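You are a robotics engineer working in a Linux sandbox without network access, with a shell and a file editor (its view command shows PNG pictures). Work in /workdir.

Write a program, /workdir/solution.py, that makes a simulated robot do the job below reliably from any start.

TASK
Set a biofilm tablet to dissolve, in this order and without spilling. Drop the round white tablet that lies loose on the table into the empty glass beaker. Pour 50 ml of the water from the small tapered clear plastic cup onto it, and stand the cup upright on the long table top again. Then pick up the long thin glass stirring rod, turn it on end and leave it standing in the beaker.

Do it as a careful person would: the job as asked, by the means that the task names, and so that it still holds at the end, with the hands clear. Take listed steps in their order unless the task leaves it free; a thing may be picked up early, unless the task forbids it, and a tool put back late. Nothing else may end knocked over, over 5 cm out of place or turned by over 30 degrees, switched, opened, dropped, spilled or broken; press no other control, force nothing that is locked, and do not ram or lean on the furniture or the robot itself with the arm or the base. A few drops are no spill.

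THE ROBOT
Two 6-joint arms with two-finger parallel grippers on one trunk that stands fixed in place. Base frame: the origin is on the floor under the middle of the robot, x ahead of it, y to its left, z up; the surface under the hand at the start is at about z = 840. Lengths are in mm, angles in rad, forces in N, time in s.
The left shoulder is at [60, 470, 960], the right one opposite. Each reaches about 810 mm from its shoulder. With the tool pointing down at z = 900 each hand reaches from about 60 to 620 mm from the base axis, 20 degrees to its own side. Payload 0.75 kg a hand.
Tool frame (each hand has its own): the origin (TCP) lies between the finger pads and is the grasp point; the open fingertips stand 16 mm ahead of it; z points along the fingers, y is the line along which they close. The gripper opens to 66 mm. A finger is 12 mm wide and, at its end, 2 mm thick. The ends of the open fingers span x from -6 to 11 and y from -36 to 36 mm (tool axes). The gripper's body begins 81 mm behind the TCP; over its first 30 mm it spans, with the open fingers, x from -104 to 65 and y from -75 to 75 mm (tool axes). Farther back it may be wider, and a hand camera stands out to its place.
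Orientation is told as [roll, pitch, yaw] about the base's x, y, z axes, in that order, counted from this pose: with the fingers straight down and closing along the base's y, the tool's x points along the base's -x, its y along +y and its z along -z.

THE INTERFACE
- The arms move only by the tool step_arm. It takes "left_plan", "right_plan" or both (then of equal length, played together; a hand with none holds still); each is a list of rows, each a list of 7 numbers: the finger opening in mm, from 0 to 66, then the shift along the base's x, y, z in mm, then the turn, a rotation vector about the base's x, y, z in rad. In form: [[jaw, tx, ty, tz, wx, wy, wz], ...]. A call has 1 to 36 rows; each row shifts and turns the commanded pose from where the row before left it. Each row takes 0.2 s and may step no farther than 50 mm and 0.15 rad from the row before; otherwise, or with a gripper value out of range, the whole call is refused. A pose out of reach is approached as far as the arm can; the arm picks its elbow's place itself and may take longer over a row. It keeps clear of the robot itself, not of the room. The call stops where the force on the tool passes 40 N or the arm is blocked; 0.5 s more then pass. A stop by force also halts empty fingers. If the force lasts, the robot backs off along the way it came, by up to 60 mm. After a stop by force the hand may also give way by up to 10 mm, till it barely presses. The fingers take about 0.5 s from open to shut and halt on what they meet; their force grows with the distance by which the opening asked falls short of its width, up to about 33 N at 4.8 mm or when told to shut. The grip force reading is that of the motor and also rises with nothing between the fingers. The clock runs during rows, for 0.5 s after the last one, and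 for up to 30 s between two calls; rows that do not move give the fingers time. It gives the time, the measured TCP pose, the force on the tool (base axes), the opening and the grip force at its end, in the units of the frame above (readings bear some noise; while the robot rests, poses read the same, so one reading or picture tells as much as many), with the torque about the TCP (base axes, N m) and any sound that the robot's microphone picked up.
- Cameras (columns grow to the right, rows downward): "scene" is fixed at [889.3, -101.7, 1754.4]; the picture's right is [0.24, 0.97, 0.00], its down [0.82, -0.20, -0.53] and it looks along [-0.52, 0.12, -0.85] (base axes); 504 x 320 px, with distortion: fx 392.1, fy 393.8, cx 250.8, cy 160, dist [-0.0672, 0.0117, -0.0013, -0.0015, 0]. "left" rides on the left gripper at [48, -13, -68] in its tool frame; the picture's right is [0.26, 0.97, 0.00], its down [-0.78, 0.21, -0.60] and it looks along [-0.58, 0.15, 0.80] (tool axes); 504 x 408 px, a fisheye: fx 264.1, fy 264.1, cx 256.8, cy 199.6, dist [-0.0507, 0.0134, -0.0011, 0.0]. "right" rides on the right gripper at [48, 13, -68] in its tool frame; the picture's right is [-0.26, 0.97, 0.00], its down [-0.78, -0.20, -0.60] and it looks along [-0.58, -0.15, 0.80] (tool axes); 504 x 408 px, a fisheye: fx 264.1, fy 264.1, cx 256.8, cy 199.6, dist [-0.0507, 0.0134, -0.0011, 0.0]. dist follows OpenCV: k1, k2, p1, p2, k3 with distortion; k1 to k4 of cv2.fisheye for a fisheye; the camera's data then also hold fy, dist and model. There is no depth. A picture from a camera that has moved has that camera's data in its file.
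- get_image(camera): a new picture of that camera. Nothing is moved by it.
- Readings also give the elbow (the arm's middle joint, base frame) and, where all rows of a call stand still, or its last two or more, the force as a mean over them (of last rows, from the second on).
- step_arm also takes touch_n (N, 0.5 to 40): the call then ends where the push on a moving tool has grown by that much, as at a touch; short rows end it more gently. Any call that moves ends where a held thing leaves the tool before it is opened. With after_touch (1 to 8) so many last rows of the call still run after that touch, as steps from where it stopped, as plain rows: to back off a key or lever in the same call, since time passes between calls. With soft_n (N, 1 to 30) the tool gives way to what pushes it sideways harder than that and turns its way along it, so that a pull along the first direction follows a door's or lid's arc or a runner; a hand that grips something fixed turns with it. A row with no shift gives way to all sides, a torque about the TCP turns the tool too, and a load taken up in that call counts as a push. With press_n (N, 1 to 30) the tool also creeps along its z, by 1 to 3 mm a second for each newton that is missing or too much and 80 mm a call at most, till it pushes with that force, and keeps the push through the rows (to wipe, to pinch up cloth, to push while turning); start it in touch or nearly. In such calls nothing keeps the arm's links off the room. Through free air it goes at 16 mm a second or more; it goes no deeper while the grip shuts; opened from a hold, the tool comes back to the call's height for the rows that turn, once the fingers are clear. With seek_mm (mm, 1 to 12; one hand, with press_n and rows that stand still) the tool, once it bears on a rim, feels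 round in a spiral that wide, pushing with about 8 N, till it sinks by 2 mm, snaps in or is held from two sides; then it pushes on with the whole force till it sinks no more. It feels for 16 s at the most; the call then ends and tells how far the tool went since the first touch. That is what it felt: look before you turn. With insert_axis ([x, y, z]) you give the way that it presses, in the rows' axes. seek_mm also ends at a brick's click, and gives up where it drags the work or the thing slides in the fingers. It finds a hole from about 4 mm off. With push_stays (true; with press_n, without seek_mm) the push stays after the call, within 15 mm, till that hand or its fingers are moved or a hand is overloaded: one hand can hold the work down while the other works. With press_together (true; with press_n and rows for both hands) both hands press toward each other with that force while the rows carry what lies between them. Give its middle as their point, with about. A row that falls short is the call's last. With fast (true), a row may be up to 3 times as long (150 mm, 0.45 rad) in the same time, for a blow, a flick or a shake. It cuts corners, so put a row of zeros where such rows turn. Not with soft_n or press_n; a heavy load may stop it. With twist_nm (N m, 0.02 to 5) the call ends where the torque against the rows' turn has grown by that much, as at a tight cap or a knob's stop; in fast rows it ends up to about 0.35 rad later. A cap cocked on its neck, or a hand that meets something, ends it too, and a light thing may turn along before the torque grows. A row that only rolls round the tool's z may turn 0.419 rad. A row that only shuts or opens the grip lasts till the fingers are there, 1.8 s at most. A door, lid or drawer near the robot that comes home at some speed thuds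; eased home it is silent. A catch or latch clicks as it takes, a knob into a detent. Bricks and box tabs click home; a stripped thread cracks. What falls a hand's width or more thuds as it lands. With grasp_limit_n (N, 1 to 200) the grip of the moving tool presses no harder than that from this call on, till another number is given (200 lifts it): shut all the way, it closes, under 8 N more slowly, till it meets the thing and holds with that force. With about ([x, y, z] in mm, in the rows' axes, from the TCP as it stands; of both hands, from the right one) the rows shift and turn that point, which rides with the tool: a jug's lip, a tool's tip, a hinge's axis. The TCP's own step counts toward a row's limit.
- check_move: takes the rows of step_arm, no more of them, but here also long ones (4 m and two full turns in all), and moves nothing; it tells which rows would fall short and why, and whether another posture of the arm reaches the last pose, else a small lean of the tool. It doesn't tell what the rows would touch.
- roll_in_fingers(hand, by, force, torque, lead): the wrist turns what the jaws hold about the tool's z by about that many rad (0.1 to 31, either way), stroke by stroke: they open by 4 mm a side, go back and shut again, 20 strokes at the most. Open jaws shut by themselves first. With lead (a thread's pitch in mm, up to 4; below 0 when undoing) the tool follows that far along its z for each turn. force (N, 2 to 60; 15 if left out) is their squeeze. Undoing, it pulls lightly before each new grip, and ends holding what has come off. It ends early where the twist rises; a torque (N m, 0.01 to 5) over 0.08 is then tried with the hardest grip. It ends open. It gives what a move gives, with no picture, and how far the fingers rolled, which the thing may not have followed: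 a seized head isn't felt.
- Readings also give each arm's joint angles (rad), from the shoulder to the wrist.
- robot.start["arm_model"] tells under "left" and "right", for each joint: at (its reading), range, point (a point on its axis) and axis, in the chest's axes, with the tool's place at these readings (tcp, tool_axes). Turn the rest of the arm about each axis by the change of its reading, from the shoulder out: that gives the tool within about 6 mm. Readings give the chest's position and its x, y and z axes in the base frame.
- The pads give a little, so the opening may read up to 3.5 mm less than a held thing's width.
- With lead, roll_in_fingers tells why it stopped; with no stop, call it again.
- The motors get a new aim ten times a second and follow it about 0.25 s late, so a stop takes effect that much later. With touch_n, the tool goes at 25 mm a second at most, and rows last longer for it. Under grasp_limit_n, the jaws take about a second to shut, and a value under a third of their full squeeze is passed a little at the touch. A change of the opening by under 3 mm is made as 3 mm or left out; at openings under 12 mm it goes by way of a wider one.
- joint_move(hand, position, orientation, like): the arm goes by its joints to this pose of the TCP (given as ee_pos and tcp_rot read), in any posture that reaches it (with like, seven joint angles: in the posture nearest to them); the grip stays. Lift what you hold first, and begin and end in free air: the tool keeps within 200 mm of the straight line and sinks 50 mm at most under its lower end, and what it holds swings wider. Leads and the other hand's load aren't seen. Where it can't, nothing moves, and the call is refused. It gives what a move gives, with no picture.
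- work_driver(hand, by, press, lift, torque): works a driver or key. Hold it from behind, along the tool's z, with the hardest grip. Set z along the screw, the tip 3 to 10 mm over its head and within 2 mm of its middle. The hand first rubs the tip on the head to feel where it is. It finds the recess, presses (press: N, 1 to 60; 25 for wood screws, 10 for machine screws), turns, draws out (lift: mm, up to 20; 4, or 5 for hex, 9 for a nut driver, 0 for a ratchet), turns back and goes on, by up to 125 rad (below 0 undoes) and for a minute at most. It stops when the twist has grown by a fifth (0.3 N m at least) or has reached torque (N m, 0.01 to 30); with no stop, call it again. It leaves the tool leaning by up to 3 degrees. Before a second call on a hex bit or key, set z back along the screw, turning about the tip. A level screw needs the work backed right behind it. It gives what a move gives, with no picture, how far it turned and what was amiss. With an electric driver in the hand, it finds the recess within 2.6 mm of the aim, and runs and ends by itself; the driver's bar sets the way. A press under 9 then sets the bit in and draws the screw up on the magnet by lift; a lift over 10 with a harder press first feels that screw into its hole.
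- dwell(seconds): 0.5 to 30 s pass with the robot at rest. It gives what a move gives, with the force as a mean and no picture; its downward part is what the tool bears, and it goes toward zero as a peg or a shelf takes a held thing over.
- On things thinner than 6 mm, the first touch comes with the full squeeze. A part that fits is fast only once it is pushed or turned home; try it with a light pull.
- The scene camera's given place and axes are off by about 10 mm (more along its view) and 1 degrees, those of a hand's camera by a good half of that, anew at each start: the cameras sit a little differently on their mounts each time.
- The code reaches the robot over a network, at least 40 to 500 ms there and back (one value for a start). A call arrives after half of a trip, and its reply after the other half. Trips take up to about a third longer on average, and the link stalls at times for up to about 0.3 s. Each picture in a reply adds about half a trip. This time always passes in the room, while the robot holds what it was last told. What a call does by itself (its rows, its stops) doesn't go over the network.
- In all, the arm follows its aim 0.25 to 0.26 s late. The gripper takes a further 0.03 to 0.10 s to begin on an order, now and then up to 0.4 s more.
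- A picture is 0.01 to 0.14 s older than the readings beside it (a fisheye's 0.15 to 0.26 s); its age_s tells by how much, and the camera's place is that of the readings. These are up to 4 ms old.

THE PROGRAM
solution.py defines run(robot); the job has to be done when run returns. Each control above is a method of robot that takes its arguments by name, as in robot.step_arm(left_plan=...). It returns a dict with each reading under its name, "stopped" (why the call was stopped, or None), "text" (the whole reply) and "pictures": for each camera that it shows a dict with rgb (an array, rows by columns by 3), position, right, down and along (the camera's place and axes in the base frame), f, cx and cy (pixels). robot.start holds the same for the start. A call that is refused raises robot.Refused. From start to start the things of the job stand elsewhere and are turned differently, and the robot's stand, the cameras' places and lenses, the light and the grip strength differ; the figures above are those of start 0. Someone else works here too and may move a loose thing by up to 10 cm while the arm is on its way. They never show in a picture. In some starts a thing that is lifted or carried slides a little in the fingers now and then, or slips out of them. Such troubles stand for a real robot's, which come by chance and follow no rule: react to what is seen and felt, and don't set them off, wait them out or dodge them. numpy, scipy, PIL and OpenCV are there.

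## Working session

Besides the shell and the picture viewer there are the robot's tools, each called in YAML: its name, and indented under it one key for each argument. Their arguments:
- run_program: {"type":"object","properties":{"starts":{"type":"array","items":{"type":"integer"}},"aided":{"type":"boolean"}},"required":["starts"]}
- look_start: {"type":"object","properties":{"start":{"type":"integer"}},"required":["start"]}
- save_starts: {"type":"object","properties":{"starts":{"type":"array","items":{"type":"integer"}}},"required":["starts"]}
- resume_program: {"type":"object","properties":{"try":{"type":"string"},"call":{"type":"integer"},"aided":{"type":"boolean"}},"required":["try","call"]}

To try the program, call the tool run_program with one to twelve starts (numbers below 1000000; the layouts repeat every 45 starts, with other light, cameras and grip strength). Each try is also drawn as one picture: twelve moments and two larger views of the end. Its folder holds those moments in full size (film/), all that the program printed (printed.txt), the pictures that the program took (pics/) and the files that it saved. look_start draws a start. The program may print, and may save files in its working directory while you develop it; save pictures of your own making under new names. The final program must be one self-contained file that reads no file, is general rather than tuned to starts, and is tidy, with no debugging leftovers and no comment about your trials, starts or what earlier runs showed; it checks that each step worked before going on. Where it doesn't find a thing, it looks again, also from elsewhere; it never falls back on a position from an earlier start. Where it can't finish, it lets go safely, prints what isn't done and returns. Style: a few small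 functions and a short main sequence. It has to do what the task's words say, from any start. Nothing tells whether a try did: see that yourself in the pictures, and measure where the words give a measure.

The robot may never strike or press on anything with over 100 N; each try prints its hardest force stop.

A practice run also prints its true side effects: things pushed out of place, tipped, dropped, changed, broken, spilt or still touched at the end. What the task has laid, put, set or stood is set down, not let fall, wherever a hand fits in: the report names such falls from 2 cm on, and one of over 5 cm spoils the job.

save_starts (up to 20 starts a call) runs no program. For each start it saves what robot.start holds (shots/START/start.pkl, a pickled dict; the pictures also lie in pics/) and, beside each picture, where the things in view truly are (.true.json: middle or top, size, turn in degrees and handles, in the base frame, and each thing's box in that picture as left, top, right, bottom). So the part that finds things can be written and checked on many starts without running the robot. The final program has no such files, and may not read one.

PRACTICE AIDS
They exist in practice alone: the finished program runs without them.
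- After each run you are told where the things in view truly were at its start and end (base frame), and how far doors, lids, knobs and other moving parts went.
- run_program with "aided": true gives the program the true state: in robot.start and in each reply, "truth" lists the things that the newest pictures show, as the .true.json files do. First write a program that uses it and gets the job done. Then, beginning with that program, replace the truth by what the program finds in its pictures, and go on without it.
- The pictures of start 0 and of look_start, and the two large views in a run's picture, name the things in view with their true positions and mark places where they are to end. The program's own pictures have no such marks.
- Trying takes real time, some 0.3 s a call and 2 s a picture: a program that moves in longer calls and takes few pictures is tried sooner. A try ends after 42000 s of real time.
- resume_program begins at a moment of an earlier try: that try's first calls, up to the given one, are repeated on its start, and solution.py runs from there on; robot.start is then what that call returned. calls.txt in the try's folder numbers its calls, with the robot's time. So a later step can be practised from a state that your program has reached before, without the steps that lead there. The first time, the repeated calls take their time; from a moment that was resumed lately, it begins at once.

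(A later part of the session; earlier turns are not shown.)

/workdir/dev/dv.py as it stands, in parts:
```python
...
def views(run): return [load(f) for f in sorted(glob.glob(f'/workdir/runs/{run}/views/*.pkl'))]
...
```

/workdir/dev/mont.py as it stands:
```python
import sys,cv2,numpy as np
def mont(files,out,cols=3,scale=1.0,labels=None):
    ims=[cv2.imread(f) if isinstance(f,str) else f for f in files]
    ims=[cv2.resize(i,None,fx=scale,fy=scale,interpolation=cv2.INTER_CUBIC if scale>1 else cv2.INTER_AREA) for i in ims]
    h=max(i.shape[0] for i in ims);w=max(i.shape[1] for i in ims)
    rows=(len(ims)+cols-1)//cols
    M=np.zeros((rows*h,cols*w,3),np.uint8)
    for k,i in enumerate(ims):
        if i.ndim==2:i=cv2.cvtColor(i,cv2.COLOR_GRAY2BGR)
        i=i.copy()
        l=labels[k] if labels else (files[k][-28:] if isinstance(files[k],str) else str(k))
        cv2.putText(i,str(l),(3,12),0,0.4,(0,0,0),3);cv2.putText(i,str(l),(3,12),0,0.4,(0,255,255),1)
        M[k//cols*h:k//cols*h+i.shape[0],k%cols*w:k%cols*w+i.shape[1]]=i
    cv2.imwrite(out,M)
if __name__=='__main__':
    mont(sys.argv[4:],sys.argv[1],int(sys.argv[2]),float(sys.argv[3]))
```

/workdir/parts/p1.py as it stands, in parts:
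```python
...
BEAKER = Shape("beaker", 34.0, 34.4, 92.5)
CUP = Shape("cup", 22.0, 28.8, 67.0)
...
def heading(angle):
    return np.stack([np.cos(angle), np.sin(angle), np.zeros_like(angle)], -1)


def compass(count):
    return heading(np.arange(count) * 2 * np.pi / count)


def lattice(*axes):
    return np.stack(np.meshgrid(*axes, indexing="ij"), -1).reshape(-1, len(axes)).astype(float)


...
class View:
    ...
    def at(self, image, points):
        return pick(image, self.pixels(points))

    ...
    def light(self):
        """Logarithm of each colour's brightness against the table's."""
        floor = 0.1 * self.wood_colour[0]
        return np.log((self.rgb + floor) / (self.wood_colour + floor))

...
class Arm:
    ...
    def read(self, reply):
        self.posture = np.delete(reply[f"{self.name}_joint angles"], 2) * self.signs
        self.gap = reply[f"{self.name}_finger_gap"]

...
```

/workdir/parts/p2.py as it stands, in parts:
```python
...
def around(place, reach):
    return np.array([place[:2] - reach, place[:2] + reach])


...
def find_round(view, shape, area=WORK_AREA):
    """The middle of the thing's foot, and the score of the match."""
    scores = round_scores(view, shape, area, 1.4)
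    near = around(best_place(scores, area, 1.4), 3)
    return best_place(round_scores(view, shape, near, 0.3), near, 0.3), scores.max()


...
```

View /workdir/v/a.png

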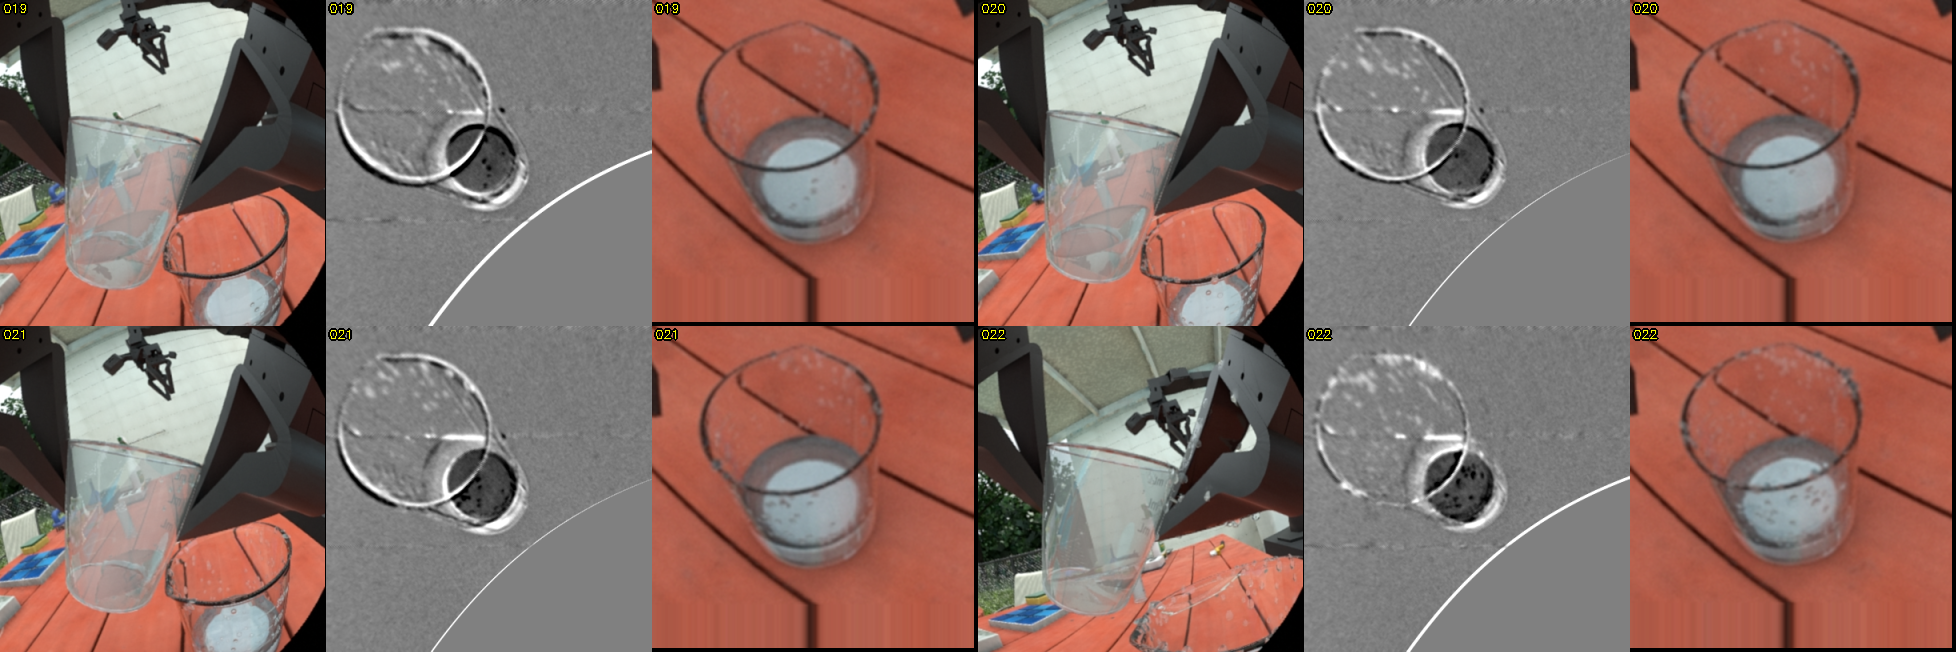

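View /workdir/v/b.png

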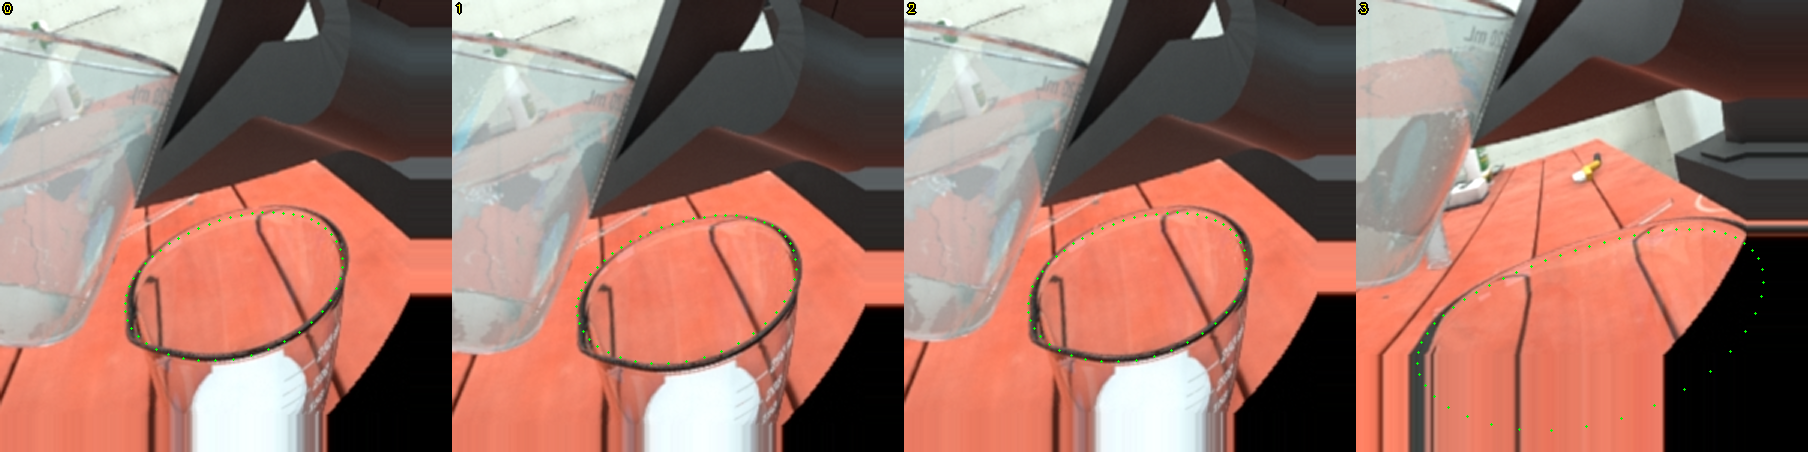

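```bash
cd /workdir; rm -f v/*.png; cat > /tmp/t.py <<'E'
exec(open('/workdir/dev/dv.py').read())
def fit_rim2(view, shape, place, hid=None):
    image = view.light[..., 2] if shape is CUP else -view.light[..., 0]
    ridge = np.tanh((ndimage.gaussian_filter(image, 1.2) - ndimage.gaussian_filter(image, 4)) / 0.1)
    rim = shape.top * compass(72) + shape.height * Z
    seen = view.at(view.clear, place+rim)
    if hid is not None: seen=seen*hid(place+rim)
    for step in (1.2, 0.2):
        places = place + step * lattice(*[range(-5, 6)] * 3)
        scores = view.at(ridge, places[:, None] + rim)@seen/max(seen.sum(),20)
        place = places[scores.argmax()]
    return place, scores.max(), seen.mean()
rng=np.random.default_rng(0)
for r,I,B in [('012_start0',[19,20,22],(561.6,136)),('013_start0',[19,20,21,22,23,30,31,32,33,42,43,44,34,37,48],(561.6,136)),('015_start20',[18,19,20],(362.8,-53)),('019_start20',[1,2],(362.8,-53)),('021_start20',[1,2,-1],(362.8,-53)),('022_start20',[1,2,-1],(362.8,-53)),('016_start20',[3,21,25,29],(362.8,-54))]:
    A=views(r); B=np.r_[B,840.]
    for i in I:
        v=A[i]; c,s,seen=fit_rim2(v,BEAKER,B)
        F=[fit_rim2(v,BEAKER,B+heading(rng.uniform(0,7))*rng.uniform(30,100))[1] for _ in range(14)]
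        print(r,i,c-B,'%.2f seen %.2f false %.2f %.2f'%(s,seen,np.max(F),np.median(F)),'round %.2f'%find_round(v,BEAKER,around(B,8))[1])
E
python3 /tmp/t.py
```

```text
012_start0 19 [-1.   0.2  5.6] 0.38 seen 1.00 false 0.22 0.06 round 0.32
012_start0 20 [-0.4  0.   3.4] 0.39 seen 1.00 false 0.14 0.04 round 0.36
012_start0 22 [ 0.4 -0.2  0.2] 0.52 seen 1.00 false 0.19 0.09 round 0.35
013_start0 19 [ 0.4  0.2 -1.4] 0.55 seen 1.00 false 0.23 0.13 round 0.35
013_start0 20 [ 0.8 -0.4 -0.2] 0.52 seen 0.98 false 0.34 0.11 round 0.31
013_start0 21 [ 1.2 -0.8 -2.4] 0.53 seen 0.84 false 0.49 0.24 round 0.27
013_start0 22 [ 0.4 -1.2  0.6] 0.68 seen 0.86 false 0.50 0.16 round 0.32
013_start0 23 [ 0.6  0.6 -0.8] 0.87 seen 1.00 false 0.24 0.07 round 0.70
013_start0 30 [-4.4  5.8  2.8] 0.30 seen 1.00 false 0.38 0.13 round 0.25
013_start0 31 [-2.6  6.2  3. ] 0.59 seen 1.00 false 0.34 0.12 round 0.23
013_start0 32 [-0.4  0.4  1.2] 0.46 seen 0.71 false 0.46 0.11 round 0.17
013_start0 33 [ 0.2  0.  -0.4] 0.70 seen 0.89 false 0.26 0.14 round 0.46
013_start0 42 [-2.  7.  3.] 0.41 seen 1.00 false 0.34 0.13 round 0.03
013_start0 43 [-0.2  0.   1.2] 0.39 seen 0.68 false 0.22 0.12 round 0.20
013_start0 44 [ 0.   0.  -0.4] 0.60 seen 1.00 false 0.68 0.14 round 0.45
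013_start0 34 [ 2.6  5.  -2. ] 0.26 seen 1.00 false 0.32 0.19 round 0.28
013_start0 37 [ 1.8  4.  -0.8] 0.24 seen 1.00 false 0.30 0.17 round 0.24
013_start0 48 [ 0.4  3.6 -0.2] 0.23 seen 1.00 false 0.56 0.16 round 0.15
015_start20 18 [ 0.2 -0.2  0. ] 0.60 seen 1.00 false 0.31 0.08 round 0.49
015_start20 19 [ 0.6 -0.2 -0.6] 0.55 seen 1.00 false 0.25 0.05 round 0.53
015_start20 20 [ 1.  -0.6 -2.6] 0.52 seen 0.81 false 0.31 0.09 round 0.45
019_start20 1 [-1.2  0.6  2. ] 0.73 seen 1.00 false 0.20 0.11 round 0.38
019_start20 2 [-1.2  0.6  1.8] 0.53 seen 0.81 false 0.40 0.12 round 0.32
021_start20 1 [-1.4  0.6  2. ] 0.74 seen 1.00 false 0.19 0.10 round 0.38
021_start20 2 [-1.   0.2  1.6] 0.60 seen 0.85 false 0.62 0.10 round 0.45
021_start20 -1 [-3.6  0.  -1.2] 0.82 seen 1.00 false 0.13 0.08 round 0.82
022_start20 1 [-2.  -2.8  1.4] 0.58 seen 0.53 false 0.34 0.09 round 0.13
022_start20 2 [-3.   6.8  5. ] 0.47 seen 0.58 false 0.31 0.17 round 0.06
022_start20 -1 [-2.  -0.4 -1. ] 0.76 seen 1.00 false 0.20 0.08 round 0.83
016_start20 3 [-1.6  1.4  0.2] 0.49 seen 1.00 false 0.64 0.18 round 0.53
016_start20 21 [-1.4  3.   0.4] 0.46 seen 1.00 false 0.38 0.15 round 0.50
016_start20 25 [-1.2  3.4  0.4] 0.40 seen 1.00 false 0.58 0.12 round 0.51
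016_start20 29 [-1.6  3.2 -1.4] 0.73 seen 1.00 false 0.14 0.07 round 0.75
```

```bash
cd /workdir; ls; ls dev parts runs; wc -l parts/*.py; cat parts/p1.py
```

```text
dev
parts
pics
runs
shots
solution.py
start0
v
dev:
build.sh
cupfit.py
dv.py
explore.py
explore2.py
hook.py
kin.py
layouts.pkl
lib.py
mont.py
run1.py
run2.py
run3.py
show3.py

parts:
p1.py
p2.py
p3.py
survey.py

runs:
004_start0
005_start9
006_start1
006_start2
006_start24
007_start2
008_start2
009_start14
009_start16
009_start20
009_start28
009_start3
009_start35
009_start5
009_start8
010_start35
011_start35
012_start0
012_start30
013_start0
014_start20
015_start20
016_start20
017_start20
018_start20
019_start20
020_start20
021_start20
022_start20
  448 parts/p1.py
  161 parts/p2.py
  274 parts/p3.py
   10 parts/survey.py
  893 total
"""Drop a tablet into a beaker, pour 50 ml of water on it and stand a stirring rod in it.

The arms read their poses some degrees wrong, so every hand picture is placed by the seams
between the table's planks, and the pictures together calibrate the arm. Things are found
and approached in those pictures. Lengths are in mm, angles in rad.
"""
from collections import namedtuple
from functools import cached_property
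from itertools import product

import cv2
import numpy as np
from numpy.linalg import norm
from scipy import ndimage
from scipy.optimize import brentq, least_squares
from scipy.spatial.transform import Rotation

DEG = np.pi / 180
X, Y, Z = np.eye(3)

# The table and the things: radius at the foot, radius at the top, height.
Shape = namedtuple("Shape", "name foot top height")
TABLET = Shape("tablet", 25.0, 24.0, 20.0)
BEAKER = Shape("beaker", 34.0, 34.4, 92.5)
CUP = Shape("cup", 22.0, 28.8, 67.0)
CUP_FLOOR, CUP_LIP, LEVELS = 1.5, 68.0, np.arange(5, 58, 0.1)
ROD_LENGTH, ROD_RADIUS = 250.0, 3.5
TABLE_Z, SHOULDER_Z, PLANK = 840.0, 960.0, 88.0
WORK_AREA = np.array([[190.0, -660.0], [740.0, 600.0]])
DOSE_ML = 50.0

# The arm. A posture is: waist, shoulder, elbow, forearm roll, wrist pitch, wrist roll.
UPPER_ARM, CRANK, FOREARM, HAND = 305.85, 0.196, 300.0, 199.7
JOINT_LOW = np.array([-2.9, -1.7, 0.62, -1.3, -1.75, -2.95])
JOINT_HIGH = np.array([2.9, 1.19, 2.9, 1.3, 2.12, 2.95])
TOOL_IN_HAND = np.array([[0.0, 0, 1], [0, 1, 0], [-1, 0, 0]])
TOOL_DOWN = np.diag([-1.0, 1, -1])
OPEN = 66.0
# Spread of: joint offsets, sag of three joints, camera turn, camera shift, shoulder x and z.
ERROR_SPREAD = np.r_[np.array([1.5, 1.5, 2, 3.5, 3, 1, 0.5, 1.5, 0.7, 0.3, 0.3, 0.7]) * DEG,
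                     1.5, 1.5, 1.5, 20, 10]
PLAY = np.r_[[0.2 * DEG] * 3, [1.3] * 3]


class Trouble(Exception):
    """A step cannot be carried out."""


# ---------------------------------------------------------------- geometry

def turn(rotvec):
    return Rotation.from_rotvec(rotvec).as_matrix()


def turn_between(new, old):
    return Rotation.from_matrix(new @ np.swapaxes(old, -1, -2)).as_rotvec()


def unit(v):
    return v / (norm(v, axis=-1, keepdims=True) + 1e-12)


def heading(angle):
    return np.stack([np.cos(angle), np.sin(angle), np.zeros_like(angle)], -1)


def compass(count):
    return heading(np.arange(count) * 2 * np.pi / count)


def lattice(*axes):
    return np.stack(np.meshgrid(*axes, indexing="ij"), -1).reshape(-1, len(axes)).astype(float)


def pick(image, uv):
    """Values of a one-channel image at fractional (column, row) places."""
    return ndimage.map_coordinates(image, [uv[..., 1], uv[..., 0]], order=1, mode="nearest")


def disc(size):
    return cv2.getStructuringElement(cv2.MORPH_ELLIPSE, (size, size))


# ---------------------------------------------------------------- pictures

class View:
    """A hand camera's picture, with the camera's place and axes."""

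    def __init__(self, picture):
        self.rgb = np.asarray(picture["rgb"], np.float32)
        self.focus = np.array([picture["f"], picture["fy"]])
        self.centre = np.array([picture["cx"], picture["cy"]])
        self.lens = np.r_[np.asarray(picture["dist"])[::-1], 1]
        self.place = np.array(picture["position"], float)
        self.axes = np.array([picture[key] for key in ("right", "down", "along")], float).T

    def pixels(self, points):
        local = (points - self.place) @ self.axes
        off_axis = norm(local[..., :2], axis=-1, keepdims=True) + 1e-9
        angle = np.arctan2(off_axis, local[..., 2:])
        radius = angle * np.polyval(self.lens, np.minimum(angle, 2) ** 2)
        return local[..., :2] / off_axis * radius * self.focus + self.centre

    def rays(self, uv):
        """Directions through pixels, in the camera's axes."""
        flat = (uv - self.centre) / self.focus
        angle = radius = norm(flat, axis=-1, keepdims=True) + 1e-9
        for _ in range(8):
            angle = radius / np.polyval(self.lens, angle ** 2)
        return np.concatenate([flat / radius * np.sin(angle), np.cos(angle)], -1)

    def at(self, image, points):
        return pick(image, self.pixels(points))

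    @cached_property
    def wood(self):
        """Where the red table top shows."""
        red, green, blue = cv2.split(cv2.GaussianBlur(self.rgb, (0, 0), 1))
        return (red - np.maximum(green, blue)) / (red + 40) > 0.27

    @cached_property
    def wood_colour(self):
        return np.median(self.rgb[self.wood] if self.wood.any() else self.rgb[:, 250], axis=0)

    @cached_property
    def light(self):
        """Logarithm of each colour's brightness against the table's."""
        floor = 0.1 * self.wood_colour[0]
        return np.log((self.rgb + floor) / (self.wood_colour + floor))

    @cached_property
    def pale(self):
        """0 on the table, about 1 on what is white or grey, between them on glass."""
        tint = np.log(self.wood_colour + 0.1 * self.wood_colour[0])
        weights = np.float32([-1, 0.5, 0.5])
        return self.light @ weights / max(-tint @ weights, 0.2)

    @cached_property
    def clear(self):
        """1 where neither the robot nor the lens's edge is in the way."""
        dark = (self.rgb.max(2) < 0.45 * self.wood_colour[0]).astype(np.uint8)
        dark = cv2.morphologyEx(dark, cv2.MORPH_OPEN, disc(9))
        dark[[0, -1]] = dark[:, [0, -1]] = 1
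        return 1 - cv2.dilate(dark, disc(7)).astype(np.float32)


def seam_rays(view):
    """Rays through the dark lines on the table, and the normals of their planes of sight."""
    ridges = []
    for scale in (1.2, 3.0):
        dx, dy, xx, xy, yy = (ndimage.gaussian_filter(view.light[..., 0], scale, order=order)
                              for order in ((0, 1), (1, 0), (0, 2), (1, 1), (2, 0)))
        angle = np.arctan2(2 * xy, xx - yy) / 2
        bend = np.maximum((xx + yy) / 2 + np.hypot((xx - yy) / 2, xy), 1e-6)
        offset = -(dx * np.cos(angle) + dy * np.sin(angle)) / bend
        ridges.append((bend * scale ** 2, offset, angle, np.full_like(bend, 2.5 * scale + 1)))
    depth, offset, angle, width = np.where(ridges[0][0] > ridges[1][0], *ridges)
    on = (depth > 0.05) & (abs(offset) < 0.5)
    across = heading(angle[on])[:, :2]
    uv = np.argwhere(on)[:, ::-1] + across * offset[on, None]
    rays = view.rays(uv)
    normals = unit(np.cross(rays, view.rays(uv + across[:, ::-1] * [1, -1])))
    keep = (rays @ view.axes[2] < -0.15) & (abs(normals @ view.axes[1]) < 0.25)
    keep &= view.place[0] + rays @ view.axes[0] * (TABLE_Z - view.place[2]) / (rays @ view.axes[2]) < 950
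    for side in (-1, 1):
        keep &= pick(view.wood.astype(float), uv + side * across * width[on, None]) > 0.9
    return rays[keep], normals[keep]


def seam_misses(place, axes, rays, seam_x):
    """Angles by which the rays miss the nearest seam; one seam runs along y at seam_x."""
    ahead, rise, height = rays @ axes[0], rays @ axes[2], place[..., 2:] - TABLE_Z
    hit = place[..., :1] - ahead * height / np.minimum(rise, -0.02)
    reach = seam_x + np.round((hit - seam_x) / PLANK) * PLANK - place[..., :1]
    return (ahead * height + rise * reach) / np.hypot(height, reach)


def search_seams(view, rays, normals):
    """From a rough camera pose: the pose that lines the seams up, and the x of a seam."""
    fit = least_squares(lambda w: np.r_[normals @ (turn(w) @ view.axes)[1] / 0.03, w / 0.06],
                        np.zeros(3), loss="cauchy")
    options = []
    for pitch, lift in product(np.arange(-9, 9.1, 0.5), range(-30, 31, 3)):
        axes, place = turn(Y * pitch * DEG) @ turn(fit.x) @ view.axes, view.place + lift * Z
        hit = place[0] - rays @ axes[0] * (place[2] - TABLE_Z) / np.minimum(rays @ axes[2], -0.02)
        wave = np.exp(2j * np.pi * hit / PLANK).mean()
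        options.append((abs(wave) - 2e-5 * lift ** 2 - 2e-4 * pitch ** 2,
                        place, axes, np.angle(wave) * PLANK / (2 * np.pi)))
    return max(options, key=lambda option: option[0])[1:]


def fit_seams(place, axes, rays, seam_x):
    """The camera pose that the seams give and the weight it deserves, or None."""
    def misses(d):
        seams = seam_misses(place + d[3:], turn(d[:3]) @ axes, rays, seam_x)
        return np.r_[seams / 0.004, d / PLAY / 15]

    change = np.zeros(6)
    for tolerance in (8, 2, 0.5):
        fit = least_squares(misses, change, loss="cauchy", f_scale=tolerance, x_scale=PLAY)
        change = fit.x
    good = abs(fit.fun[:-6]) < 1
    if good.sum() < max(60, 0.4 * len(rays)):
        return None
    knowledge = fit.jac[:-6].T @ fit.jac[:-6] * min(1, 300 / good.sum())
    weight = np.linalg.inv(np.linalg.inv(knowledge + np.diag(1e-6 / PLAY ** 2)) + np.diag(PLAY ** 2))
    return place + change[3:], turn(change[:3]) @ axes, np.linalg.cholesky((weight + weight.T) / 2).T


def fingertip_outline(gap):
    """Points on the edges of both fingertips that a hand camera sees, in the tool frame."""
    back, front = np.array([-3.45, 0.35, 16]), np.array([6.55, 0.35, 16])
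    share = np.linspace(0.1, 1, 10)[:, None]
    edges = np.r_[np.linspace(back, front, 12)[2:-2], back + share * [-6.1, 1.4, -20],
                  front + [0, 1.1, 0] + share * [4.3, 8.0, -20]] + Y * gap / 2
    return np.r_[edges, edges * [1, -1, 1]]


def fit_mount(view, side, gap):
    """The camera's place and axes in the tool frame, from where it sees the fingertips."""
    place = np.array([48, 12.5 * side, -68.3])
    axes = np.array([[-0.2574 * side, -0.7748, -0.5774],
                     [0.9663, -0.2071 * side, -0.1529 * side],
                     [-0.0011 * side, -0.5973, 0.8020]])
    red, wood = cv2.resize(view.rgb[..., 0], None, fx=2, fy=2), view.wood_colour[0]
    dark = red < (wood + np.median(red[(red > 15) & (red < 0.45 * wood)])) / 2.1
    dark = cv2.morphologyEx(dark.astype(np.uint8), cv2.MORPH_OPEN, disc(9))
    distance = ndimage.distance_transform_edt(1 - dark) - ndimage.distance_transform_edt(dark)
    distance = ndimage.gaussian_filter(distance, 1) / 2
    view.place, view.axes = place, axes

    def misses(shift, roll=0.0):
        points = (fingertip_outline(gap) - place - shift) @ turn(Z * roll) + place
        return pick(distance, view.pixels(points) * 2 + 0.5)

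    shifts = lattice(*[range(-20, 21, 2)] * 3)
    shift = shifts[np.minimum(abs(misses(shifts[:, None])), 10).mean(1).argmin()]
    fit = least_squares(lambda d: np.r_[misses(d[:3], d[3] * DEG), d[3] / 2], np.r_[shift, 0],
                        loss="cauchy")
    if np.median(abs(fit.fun)) > 0.6:
        return None
    return place + fit.x[:3], turn(Z * fit.x[3] * DEG) @ axes


# ---------------------------------------------------------------- the arms

def hand_pose(postures):
    """The TCP's place, from the shoulder, and the tool's axes for one posture or many."""
    waist, shoulder, elbow, twist, pitch, roll = np.moveaxis(postures[..., None], -2, 0)
    base = turn(Z * waist)
    upper = base @ turn(Y * (shoulder + CRANK))
    fore = base @ turn(Y * (shoulder + elbow - np.pi / 2))
    hand = fore @ turn(X * twist) @ turn(Y * pitch) @ turn(X * roll)
    return UPPER_ARM * upper[..., 2] + FOREARM * fore[..., 0] + HAND * hand[..., 0], hand @ TOOL_IN_HAND


def to_polar(posture):
    """A posture as: waist, the TCP's radius and height, forearm roll, dip, wrist roll."""
    waist, shoulder, elbow, twist, pitch, roll = posture
    dips = np.array([CRANK, elbow, elbow + pitch]) + shoulder - np.pi / 2
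    links = np.array([UPPER_ARM, FOREARM, HAND])
    return np.array([waist, links @ np.cos(dips), -links @ np.sin(dips), twist, dips[2], roll])


def from_polar(polar):
    waist, radius, height, twist, dip, roll = polar
    out, up = radius - HAND * np.cos(dip), height + HAND * np.sin(dip)
    stretch = (out ** 2 + up ** 2 - UPPER_ARM ** 2 - FOREARM ** 2) / (2 * UPPER_ARM * FOREARM)
    bend = np.arccos(np.clip(stretch, -0.99, 0.92))
    lean = np.arctan2(out, up) - np.arctan2(FOREARM * np.sin(bend), UPPER_ARM + FOREARM * np.cos(bend))
    return np.array([waist, lean - CRANK, bend + CRANK, twist, dip - lean - bend + np.pi / 2, roll])


def friction_lag(posture):
    """How far each joint rests from its aim after turning backward (row 0) or forward (row 1)."""
    lifting = 0.45 + to_polar(posture)[1] / 285
    return np.array([[0.13, lifting, 0.85, 0, 0.42, 0.22], [-0.13, 0.22, -0.05, 0, -0.2, -0.22]]) * DEG


class Arm:
    """One arm with its gripper and camera. It learns its own errors from its pictures."""

    def __init__(self, robot, name):
        self.robot, self.name, self.side = robot, name, 1 if name == "right" else -1
        self.signs = np.array([self.side, 1, 1, self.side, 1, self.side])
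        self.shoulder = np.add(robot.start["chest position"], robot.start["arm_model"][name]["point"][1])
        self.errors, self.drift, self.fixes = np.zeros(len(ERROR_SPREAD)), np.zeros(6), []
        self.mount = self.seam_x = None
        self.trim, self.jaw = np.zeros((2, 6)), OPEN
        self.places, self.way_back = {}, None
        self.read(robot.start)
        self.aim = self.posture

    def read(self, reply):
        self.posture = np.delete(reply[f"{self.name}_joint angles"], 2) * self.signs
        self.gap = reply[f"{self.name}_finger_gap"]

    def camera_pose(self, postures, errors):
        """Where the camera truly is at these readings, if the arm has these errors."""
        _, shoulder, elbow, _, pitch, _ = np.moveaxis(postures, -1, 0)
        upper, fore, hand = np.sin(shoulder + CRANK), np.sin(shoulder + elbow), np.sin(shoulder + elbow + pitch)
        loads = np.stack([0.54 * upper + 0.4 * fore + 0.11 * hand, 0.8 * fore + 0.22 * hand, hand], -1)
        true = postures + errors[:6]
        true[..., [1, 2, 4]] += errors[6:9] * loads
        place, axes = hand_pose(true)
        place = place + self.shoulder + [errors[15], 0, errors[16]] + axes @ (self.mount[0] + errors[12:15])
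        return place, axes @ turn(errors[9:12]) @ self.mount[1]

    def tool_pose(self, postures=None):
        """The TCP's true place and the tool's true axes, now or at other readings."""
        place, axes = self.camera_pose(self.posture if postures is None else postures, self.errors)
        axes = turn(self.drift[:3]) @ axes @ self.mount[1].T
        return place + self.drift[3:] - axes @ self.mount[0], axes

    def to_room(self, points, posture=None):
        place, axes = self.tool_pose(posture)
        return place + points @ axes.T

    def to_tool(self, points):
        place, axes = self.tool_pose()
        return (points - place) @ axes

    def calibrate(self, fix):
        """Fit the arm's errors to all camera poses that the seams have given."""
        self.fixes.append((self.posture, *fix))
        postures, places, axes, weights = map(np.array, zip(*self.fixes))

        def misses(errors):
            place, ax = self.camera_pose(postures, errors)
            return np.einsum("nij,nj->ni", weights, np.c_[turn_between(axes, ax), places - place])

        self.errors = least_squares(lambda e: np.r_[misses(e).ravel(), e / ERROR_SPREAD], self.errors,
                                    loss="soft_l1", f_scale=3, x_scale=ERROR_SPREAD, ftol=1e-4).x
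        self.drift = PLAY ** 2 * (weights[-1].T @ misses(self.errors)[-1])

    def look(self):
        """Take a picture and work out truly from where it was taken."""
        view = View(self.robot.get_image(camera=self.name)["pictures"][self.name])
        self.mount = self.mount or fit_mount(view, self.side, self.gap)
        if self.mount is None:
            return None
        self.set_camera(view)
        rays, normals = seam_rays(view)
        place, axes = view.place, view.axes
        if place[2] > TABLE_Z + 75 and len(rays) > (200 if len(self.fixes) < 3 else 60):
            if len(self.fixes) < 3:
                place, axes, seam_x = search_seams(view, rays, normals)
                self.seam_x = self.seam_x if self.fixes else seam_x
                place = place + X * ((self.seam_x - seam_x + PLANK / 2) % PLANK - PLANK / 2)
            fix = fit_seams(place, axes, rays, self.seam_x)
            if fix and (len(self.fixes) < 4 or norm(fix[0] - view.place) < 15):
                self.calibrate(fix)
                self.set_camera(view)
        return view

    def set_camera(self, view):
        place, axes = self.tool_pose()
        view.place, view.axes = place + axes @ self.mount[0], axes @ self.mount[1]

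    def outward(self, place):
        """The level direction from the shoulder to a place."""
        return unit((place - self.shoulder) * [1, 1, 0])

    def solve(self, target, dip, roll=0.0, point=np.zeros(3), axes=None):
        """The posture that brings a point of the tool to the target, or None.

        The fingers point away from the shoulder, dip below the level and roll about their
        length, which keeps the wrist calm; or, near to that, they take the given axes."""
        tilt = turn(Y * dip) @ turn(X * roll) @ TOOL_IN_HAND
        lever, way = tilt @ point, target - self.shoulder
        radius = np.hypot(way[0], way[1])
        swing = np.arcsin(np.clip(lever[1] / radius, -1, 1))
        waist = np.arctan2(way[1], way[0]) - swing
        posture = from_polar([waist, radius * np.cos(swing) - lever[0], way[2] - lever[2], 0, dip, roll])
        weights = np.array([1, 1, 1, 300, 300, 10 if axes is None else 300, 15])
        axes = turn(Z * waist) @ tilt if axes is None else axes
        for _ in range(7):
            trials = posture + np.r_[np.zeros((1, 6)), 1e-4 * np.eye(6)]
            places, turns = self.tool_pose(trials)
            misses = np.c_[places + turns @ point - target, turn_between(turns, axes), trials[:, 3]] * weights
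            step = np.linalg.lstsq((misses[1:] - misses[0]).T / 1e-4, -misses[0], rcond=None)[0]
            posture = posture + step / max(1, abs(step).max() / 0.3)
            if abs(step).max() < 1e-3:
                return posture if np.all((posture > JOINT_LOW) & (posture < JOINT_HIGH)) else None
        return None

    def jump(self, posture):
        """Go to a posture by the joints; afterwards the arm's aim is known exactly."""
        place, axes = hand_pose(posture)
        self.read(self.robot.joint_move(
            hand=self.name, position=(place + self.shoulder).tolist(),
            orientation=Rotation.from_matrix(axes @ TOOL_DOWN).as_euler("xyz").tolist(),
            like=np.insert(posture * self.signs, 2, 0).tolist()))
        self.aim = posture

    def send(self, aims, **options):
        """Play a row for each aim."""
        for first in range(0, len(aims), 36):
            batch = np.array([self.aim, *aims[first:first + 36]])
            places, axes = hand_pose(batch)
            rows = np.c_[np.full(len(batch) - 1, self.jaw), np.diff(places, axis=0),
                         turn_between(axes[1:], axes[:-1])]
            reply = self.robot.step_arm(**{f"{self.name}_plan": rows.tolist()}, **options)
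            self.read(reply)
            self.aim = batch[-1]
            if reply["stopped"] or "out of reach" in reply["text"]:
                self.aim = self.posture
                raise Trouble(f"the {self.name} arm stopped: {reply['stopped'] or 'out of reach'}")

    def follow(self, path):
        """Go along closely spaced postures, aiming ahead of the joints' friction."""
        aims, last, lag = [], self.posture, self.posture - self.aim
        trend, wanted, joints = np.full(6, -1), lag, np.arange(6)
        for posture in [*path, path[-1], path[-1]]:
            moved = abs(posture - last) > 0.0015
            trend, last = np.where(moved, posture > last, trend), np.where(moved, posture, last)
            wanted = np.where(trend < 0, wanted, (friction_lag(posture) + self.trim)[trend, joints])
            lag = lag + np.clip(wanted - lag, -0.016, 0.016)
            aims.append(posture - lag)
        self.send(aims + [path[-1] - wanted])
        learnt = np.flatnonzero(trend[:3] >= 0)
        self.trim[trend[learnt], learnt] += 0.7 * (self.posture - path[-1])[learnt]
        self.trim = np.clip(self.trim, -0.008, 0.008)

    def go(self, *postures, speed=140.0):
        """Move through postures in straight level-and-upright lines, easing in and out."""
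        if any(posture is None for posture in postures):
            raise Trouble(f"a place is out of the {self.name} arm's reach")
        corners = np.array([to_polar(posture) for posture in (self.posture, *postures)])
        lengths = norm(np.diff(corners, axis=0) * [max(*corners[:, 1], 400), 1, 1, 350, 350, 350], axis=1)
        marks = np.r_[0, np.cumsum(lengths + 1e-6)]
        count = int(marks[-1] / (0.2 * speed)) + 3
        pace = np.minimum(np.minimum(np.arange(count), np.arange(count)[::-1]) + 1, 3)
        stations = np.cumsum(pace) / pace.sum() * marks[-1]
        polar = np.transpose([np.interp(stations, marks, column) for column in corners.T])
        self.trim *= np.exp(-marks[-1] / 200)
        self.follow([from_polar(row) for row in polar])

    def settle(self, posture, within=1.5):
        """Creep on until the readings agree with the posture."""
        for _ in range(3):
            if norm(hand_pose(self.posture)[0] - hand_pose(posture)[0]) < within:
                return
            self.go(posture, speed=40)

    def grip(self, jaw, force=200):
        self.jaw = jaw
        self.send([self.aim] * 5, grasp_limit_n=force)
```

```bash
cd /workdir; cat parts/p2.py
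```

```text
# ---------------------------------------------------------------- finding things

Rod = namedtuple("Rod", "middle along score")


def on_table(place):
    return np.array([place[0], place[1], TABLE_Z])


def around(place, reach):
    return np.array([place[:2] - reach, place[:2] + reach])


def top_view(view, images, area, cell, height):
    """The images as seen from above on a level plane; rows run along x, columns along y."""
    xs, ys = (np.arange(low, high, cell) for low, high in area.T)
    uv = view.pixels(lattice(xs, ys, [TABLE_Z + height])).reshape(len(xs), len(ys), 2).astype(np.float32)
    return [cv2.remap(image, uv, None, cv2.INTER_LINEAR) for image in images]


def round_scores(view, shape, area, cell):
    """How well the outline of a round thing fits at each place: 0 for not, about 1 for fully."""
    margin = int((shape.top + 6) / cell) + 1
    padded = area + np.array([[-1], [1]]) * margin * cell
    images = [cv2.GaussianBlur(image, (0, 0), 0.7) for image in (view.light[..., 0], view.light[..., 2], view.pale)]
    red, blue, pale, clear = top_view(view, [*images, view.clear], padded, cell, shape.height)
    foot, foot_clear = top_view(view, [images[2], view.clear], padded, cell, 1)
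    rows, columns = red.shape
    towards = [view.place[i] - area[0, i] - cell * np.arange(red.shape[i] - 2 * margin) for i in (0, 1)]

    def ring(image, radius):
        i, j = np.round(way[:2] * radius / cell).astype(int) + margin
        return image[i:rows - 2 * margin + i, j:columns - 2 * margin + j]

    def ridge(image):
        return ring(image, shape.top) - np.maximum(ring(image, shape.top - 3.5), ring(image, shape.top + 3.5))

    total = 0
    for way in compass(36):
        facing = np.float32(towards[0][:, None] * way[0] + towards[1] * way[1] > shape.foot)
        step = ring(foot, shape.foot - 2.5) - ring(foot, shape.foot + 2.5)
        if shape is TABLET:
            edge = ring(blue, shape.top - 2) - ring(blue, shape.top + 2)
            white = np.minimum(ring(pale, shape.top / 2) - 0.5, ring(red, shape.top / 2) + 0.2) * 8
            fit = np.minimum(np.maximum(edge / 0.3, facing * step / 0.3), white)
        elif shape is CUP:
            fit = (ridge(blue) + np.clip(ridge(red), -1, 0)) / 0.12
        else:
            fit = np.maximum(ridge(-red) / 0.12, np.minimum(ridge(pale), ridge(-red) + 0.05) / 0.08)
        total += (np.tanh(np.maximum(fit, -0.3)) - 0.2) * ring(clear, shape.top)
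        if shape is not TABLET:
            total += (np.tanh(step / 0.08) - 0.4) * facing * ring(foot_clear, shape.foot)
    return total / 36


def best_place(scores, area, cell):
    return on_table(area[0] + cell * np.array(np.unravel_index(scores.argmax(), scores.shape)))


def find_round(view, shape, area=WORK_AREA):
    """The middle of the thing's foot, and the score of the match."""
    scores = round_scores(view, shape, area, 1.4)
    near = around(best_place(scores, area, 1.4), 3)
    return best_place(round_scores(view, shape, near, 0.3), near, 0.3), scores.max()


def table_mosaic(views, points):
    """Paleness, brightness and whether seen at all, at points of the table; steep views count most."""
    sums = np.zeros((3, *points.shape[:-1]), np.float32)
    for view in views:
        uv, way = view.pixels(points), view.place - points
        weight = np.maximum(unit(way)[..., 2] - 0.5, 0) * (300 / norm(way, axis=-1)) ** 3 * pick(view.clear, uv)
        images = [cv2.GaussianBlur(image, (0, 0), 0.6) for image in (view.pale, view.light[..., 1:].mean(2))]
        sums += weight * np.array([pick(images[0], uv), pick(images[1], uv), np.ones_like(weight)])
    return np.dstack([*(sums[:2] / (sums[2] + 1e-6)), sums[2] > 0.002]).astype(np.float32)


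def rod_ridge(mosaic, gap, contrast=0.04):
    """Near 1 where a place is paler and brighter than those gap columns to both its sides."""
    left, right = np.roll(mosaic, gap, 1), np.roll(mosaic, -gap, 1)
    ridge = mosaic - np.maximum(left, right)
    seen = mosaic[..., 2] * left[..., 2] * right[..., 2]
    return np.clip(np.minimum(ridge[..., 0], ridge[..., 1]) / contrast, -0.3, 1) * seen + 0.3 * (1 - seen)


def find_rod(views, area=WORK_AREA):
    """The best match for the lying rod: a pale line of its length, seen from above."""
    cell, best = 2.0, Rod(None, None, -1)
    xs, ys = (np.arange(low, high, cell) for low, high in area.T)
    mosaic = table_mosaic(views, lattice(xs, ys, [TABLE_Z + ROD_RADIUS]).reshape(len(xs), len(ys), 3))
    mosaic = cv2.GaussianBlur(mosaic, (0, 0), 0.6)
    middle, size = np.array(mosaic.shape[:2]) / 2, int(norm(mosaic.shape[:2]))
    for along in compass(240)[:120]:
        across = np.cross(Z, along)
        frame = np.array([across[1::-1], along[1::-1]]).T
        turned = cv2.warpAffine(mosaic, np.c_[frame, middle[::-1] - frame.sum(1) * size / 2], (size, size),
                                flags=cv2.INTER_LINEAR | cv2.WARP_INVERSE_MAP)
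        scores = cv2.blur(rod_ridge(turned, 3), (1, int(ROD_LENGTH / cell)))
        if scores.max() > best.score:
            i, j = np.array(np.unravel_index(scores.argmax(), scores.shape)) - size / 2
            best = Rod(on_table(area[0] + cell * (middle + i * along[:2] + j * across[:2])), along, scores.max())
    return refine_rod(views, best)


def refine_rod(views, rod):
    """Fit the rod's line and ends finely, near a first guess."""
    lengths, offsets, options = np.arange(-184, 185, 2.0), np.arange(-22, 22.1, 0.5), []
    for angle in np.arange(-3, 3.1, 0.25) * DEG:
        along = turn(Z * angle) @ rod.along
        across = np.cross(Z, along)
        points = rod.middle + ROD_RADIUS * Z + lengths[:, None, None] * along + offsets[:, None] * across
        strip = cv2.blur(table_mosaic(views, points), (9, 1))
        scores, sharp = (cv2.blur(rod_ridge(strip, 14, contrast), (1, 125))[62:-62, 18:-18] for contrast in (0.04, 0.2))
        i, j = np.unravel_index((scores + sharp).argmax(), scores.shape)
        middle = rod.middle + lengths[62 + i] * along + offsets[18 + j] * across
        options.append((scores[i, j] + sharp[i, j], Rod(middle, along, scores[i, j])))
    return max(options, key=lambda option: option[0])[1]


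def cup_bore(height):
    return 22.0 + 0.107 * height


def ml_below(level, tilt=0.0):
    """What the tilted cup holds under a surface that meets its lower side at this level."""
    heights = np.arange(CUP_FLOOR + 0.05, CUP_LIP, 0.1)
    radius = cup_bore(heights)
    edge = np.clip((cup_bore(level) - (level - heights) / np.tan(max(tilt, 1e-3))) / radius, -1, 1)
    return (radius ** 2 * (np.arccos(edge) - edge * np.sqrt(1 - edge ** 2))).sum() * 0.1 / 1000


def fit_rim(view, place):
    """Where the standing cup's white rim puts its foot, near a first guess, and the match."""
    ridge = ndimage.gaussian_filter(view.light[..., 2], 1) - ndimage.gaussian_filter(view.light[..., 2], 3)
    rim = CUP.top * compass(72) + CUP.height * Z
    for step in (1.2, 0.2):
        places = place + step * lattice(*[range(-6, 7)] * 3)
        scores = np.tanh(view.at(ridge, places[:, None] + rim) / 0.15).mean(1)
        place = places[scores.argmax()]
    return place, scores.max()


def level_scores(view, place):
    """For each of LEVELS, how clearly the water's darker surface ends there, near and far."""
    red, out = ndimage.gaussian_filter(view.light[..., 0], 0.7), place - view.place
    arc = heading(np.arctan2(out[1], out[0]) + np.linspace(-65, 65, 40) * DEG)
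    scores = []
    for far in (1, -1):
        edge = place + LEVELS[:, None, None] * Z + (cup_bore(LEVELS) - 1.2)[:, None, None] * arc * far
        scores.append(np.tanh((view.at(red, edge + far * Z) - view.at(red, edge - far * Z)) / 0.05).mean(1))
    return (np.mean(scores, 0) + np.min(scores, 0)) / 2


def water_in_cup(scores):
    """The millilitres that the level scores of some pictures point to."""
    scores = ndimage.gaussian_filter1d(np.mean(scores, 0), 3)
    if scores.max() < 0.25:
        raise Trouble("the water's level cannot be seen")
    return ml_below(LEVELS[scores.argmax()])
```

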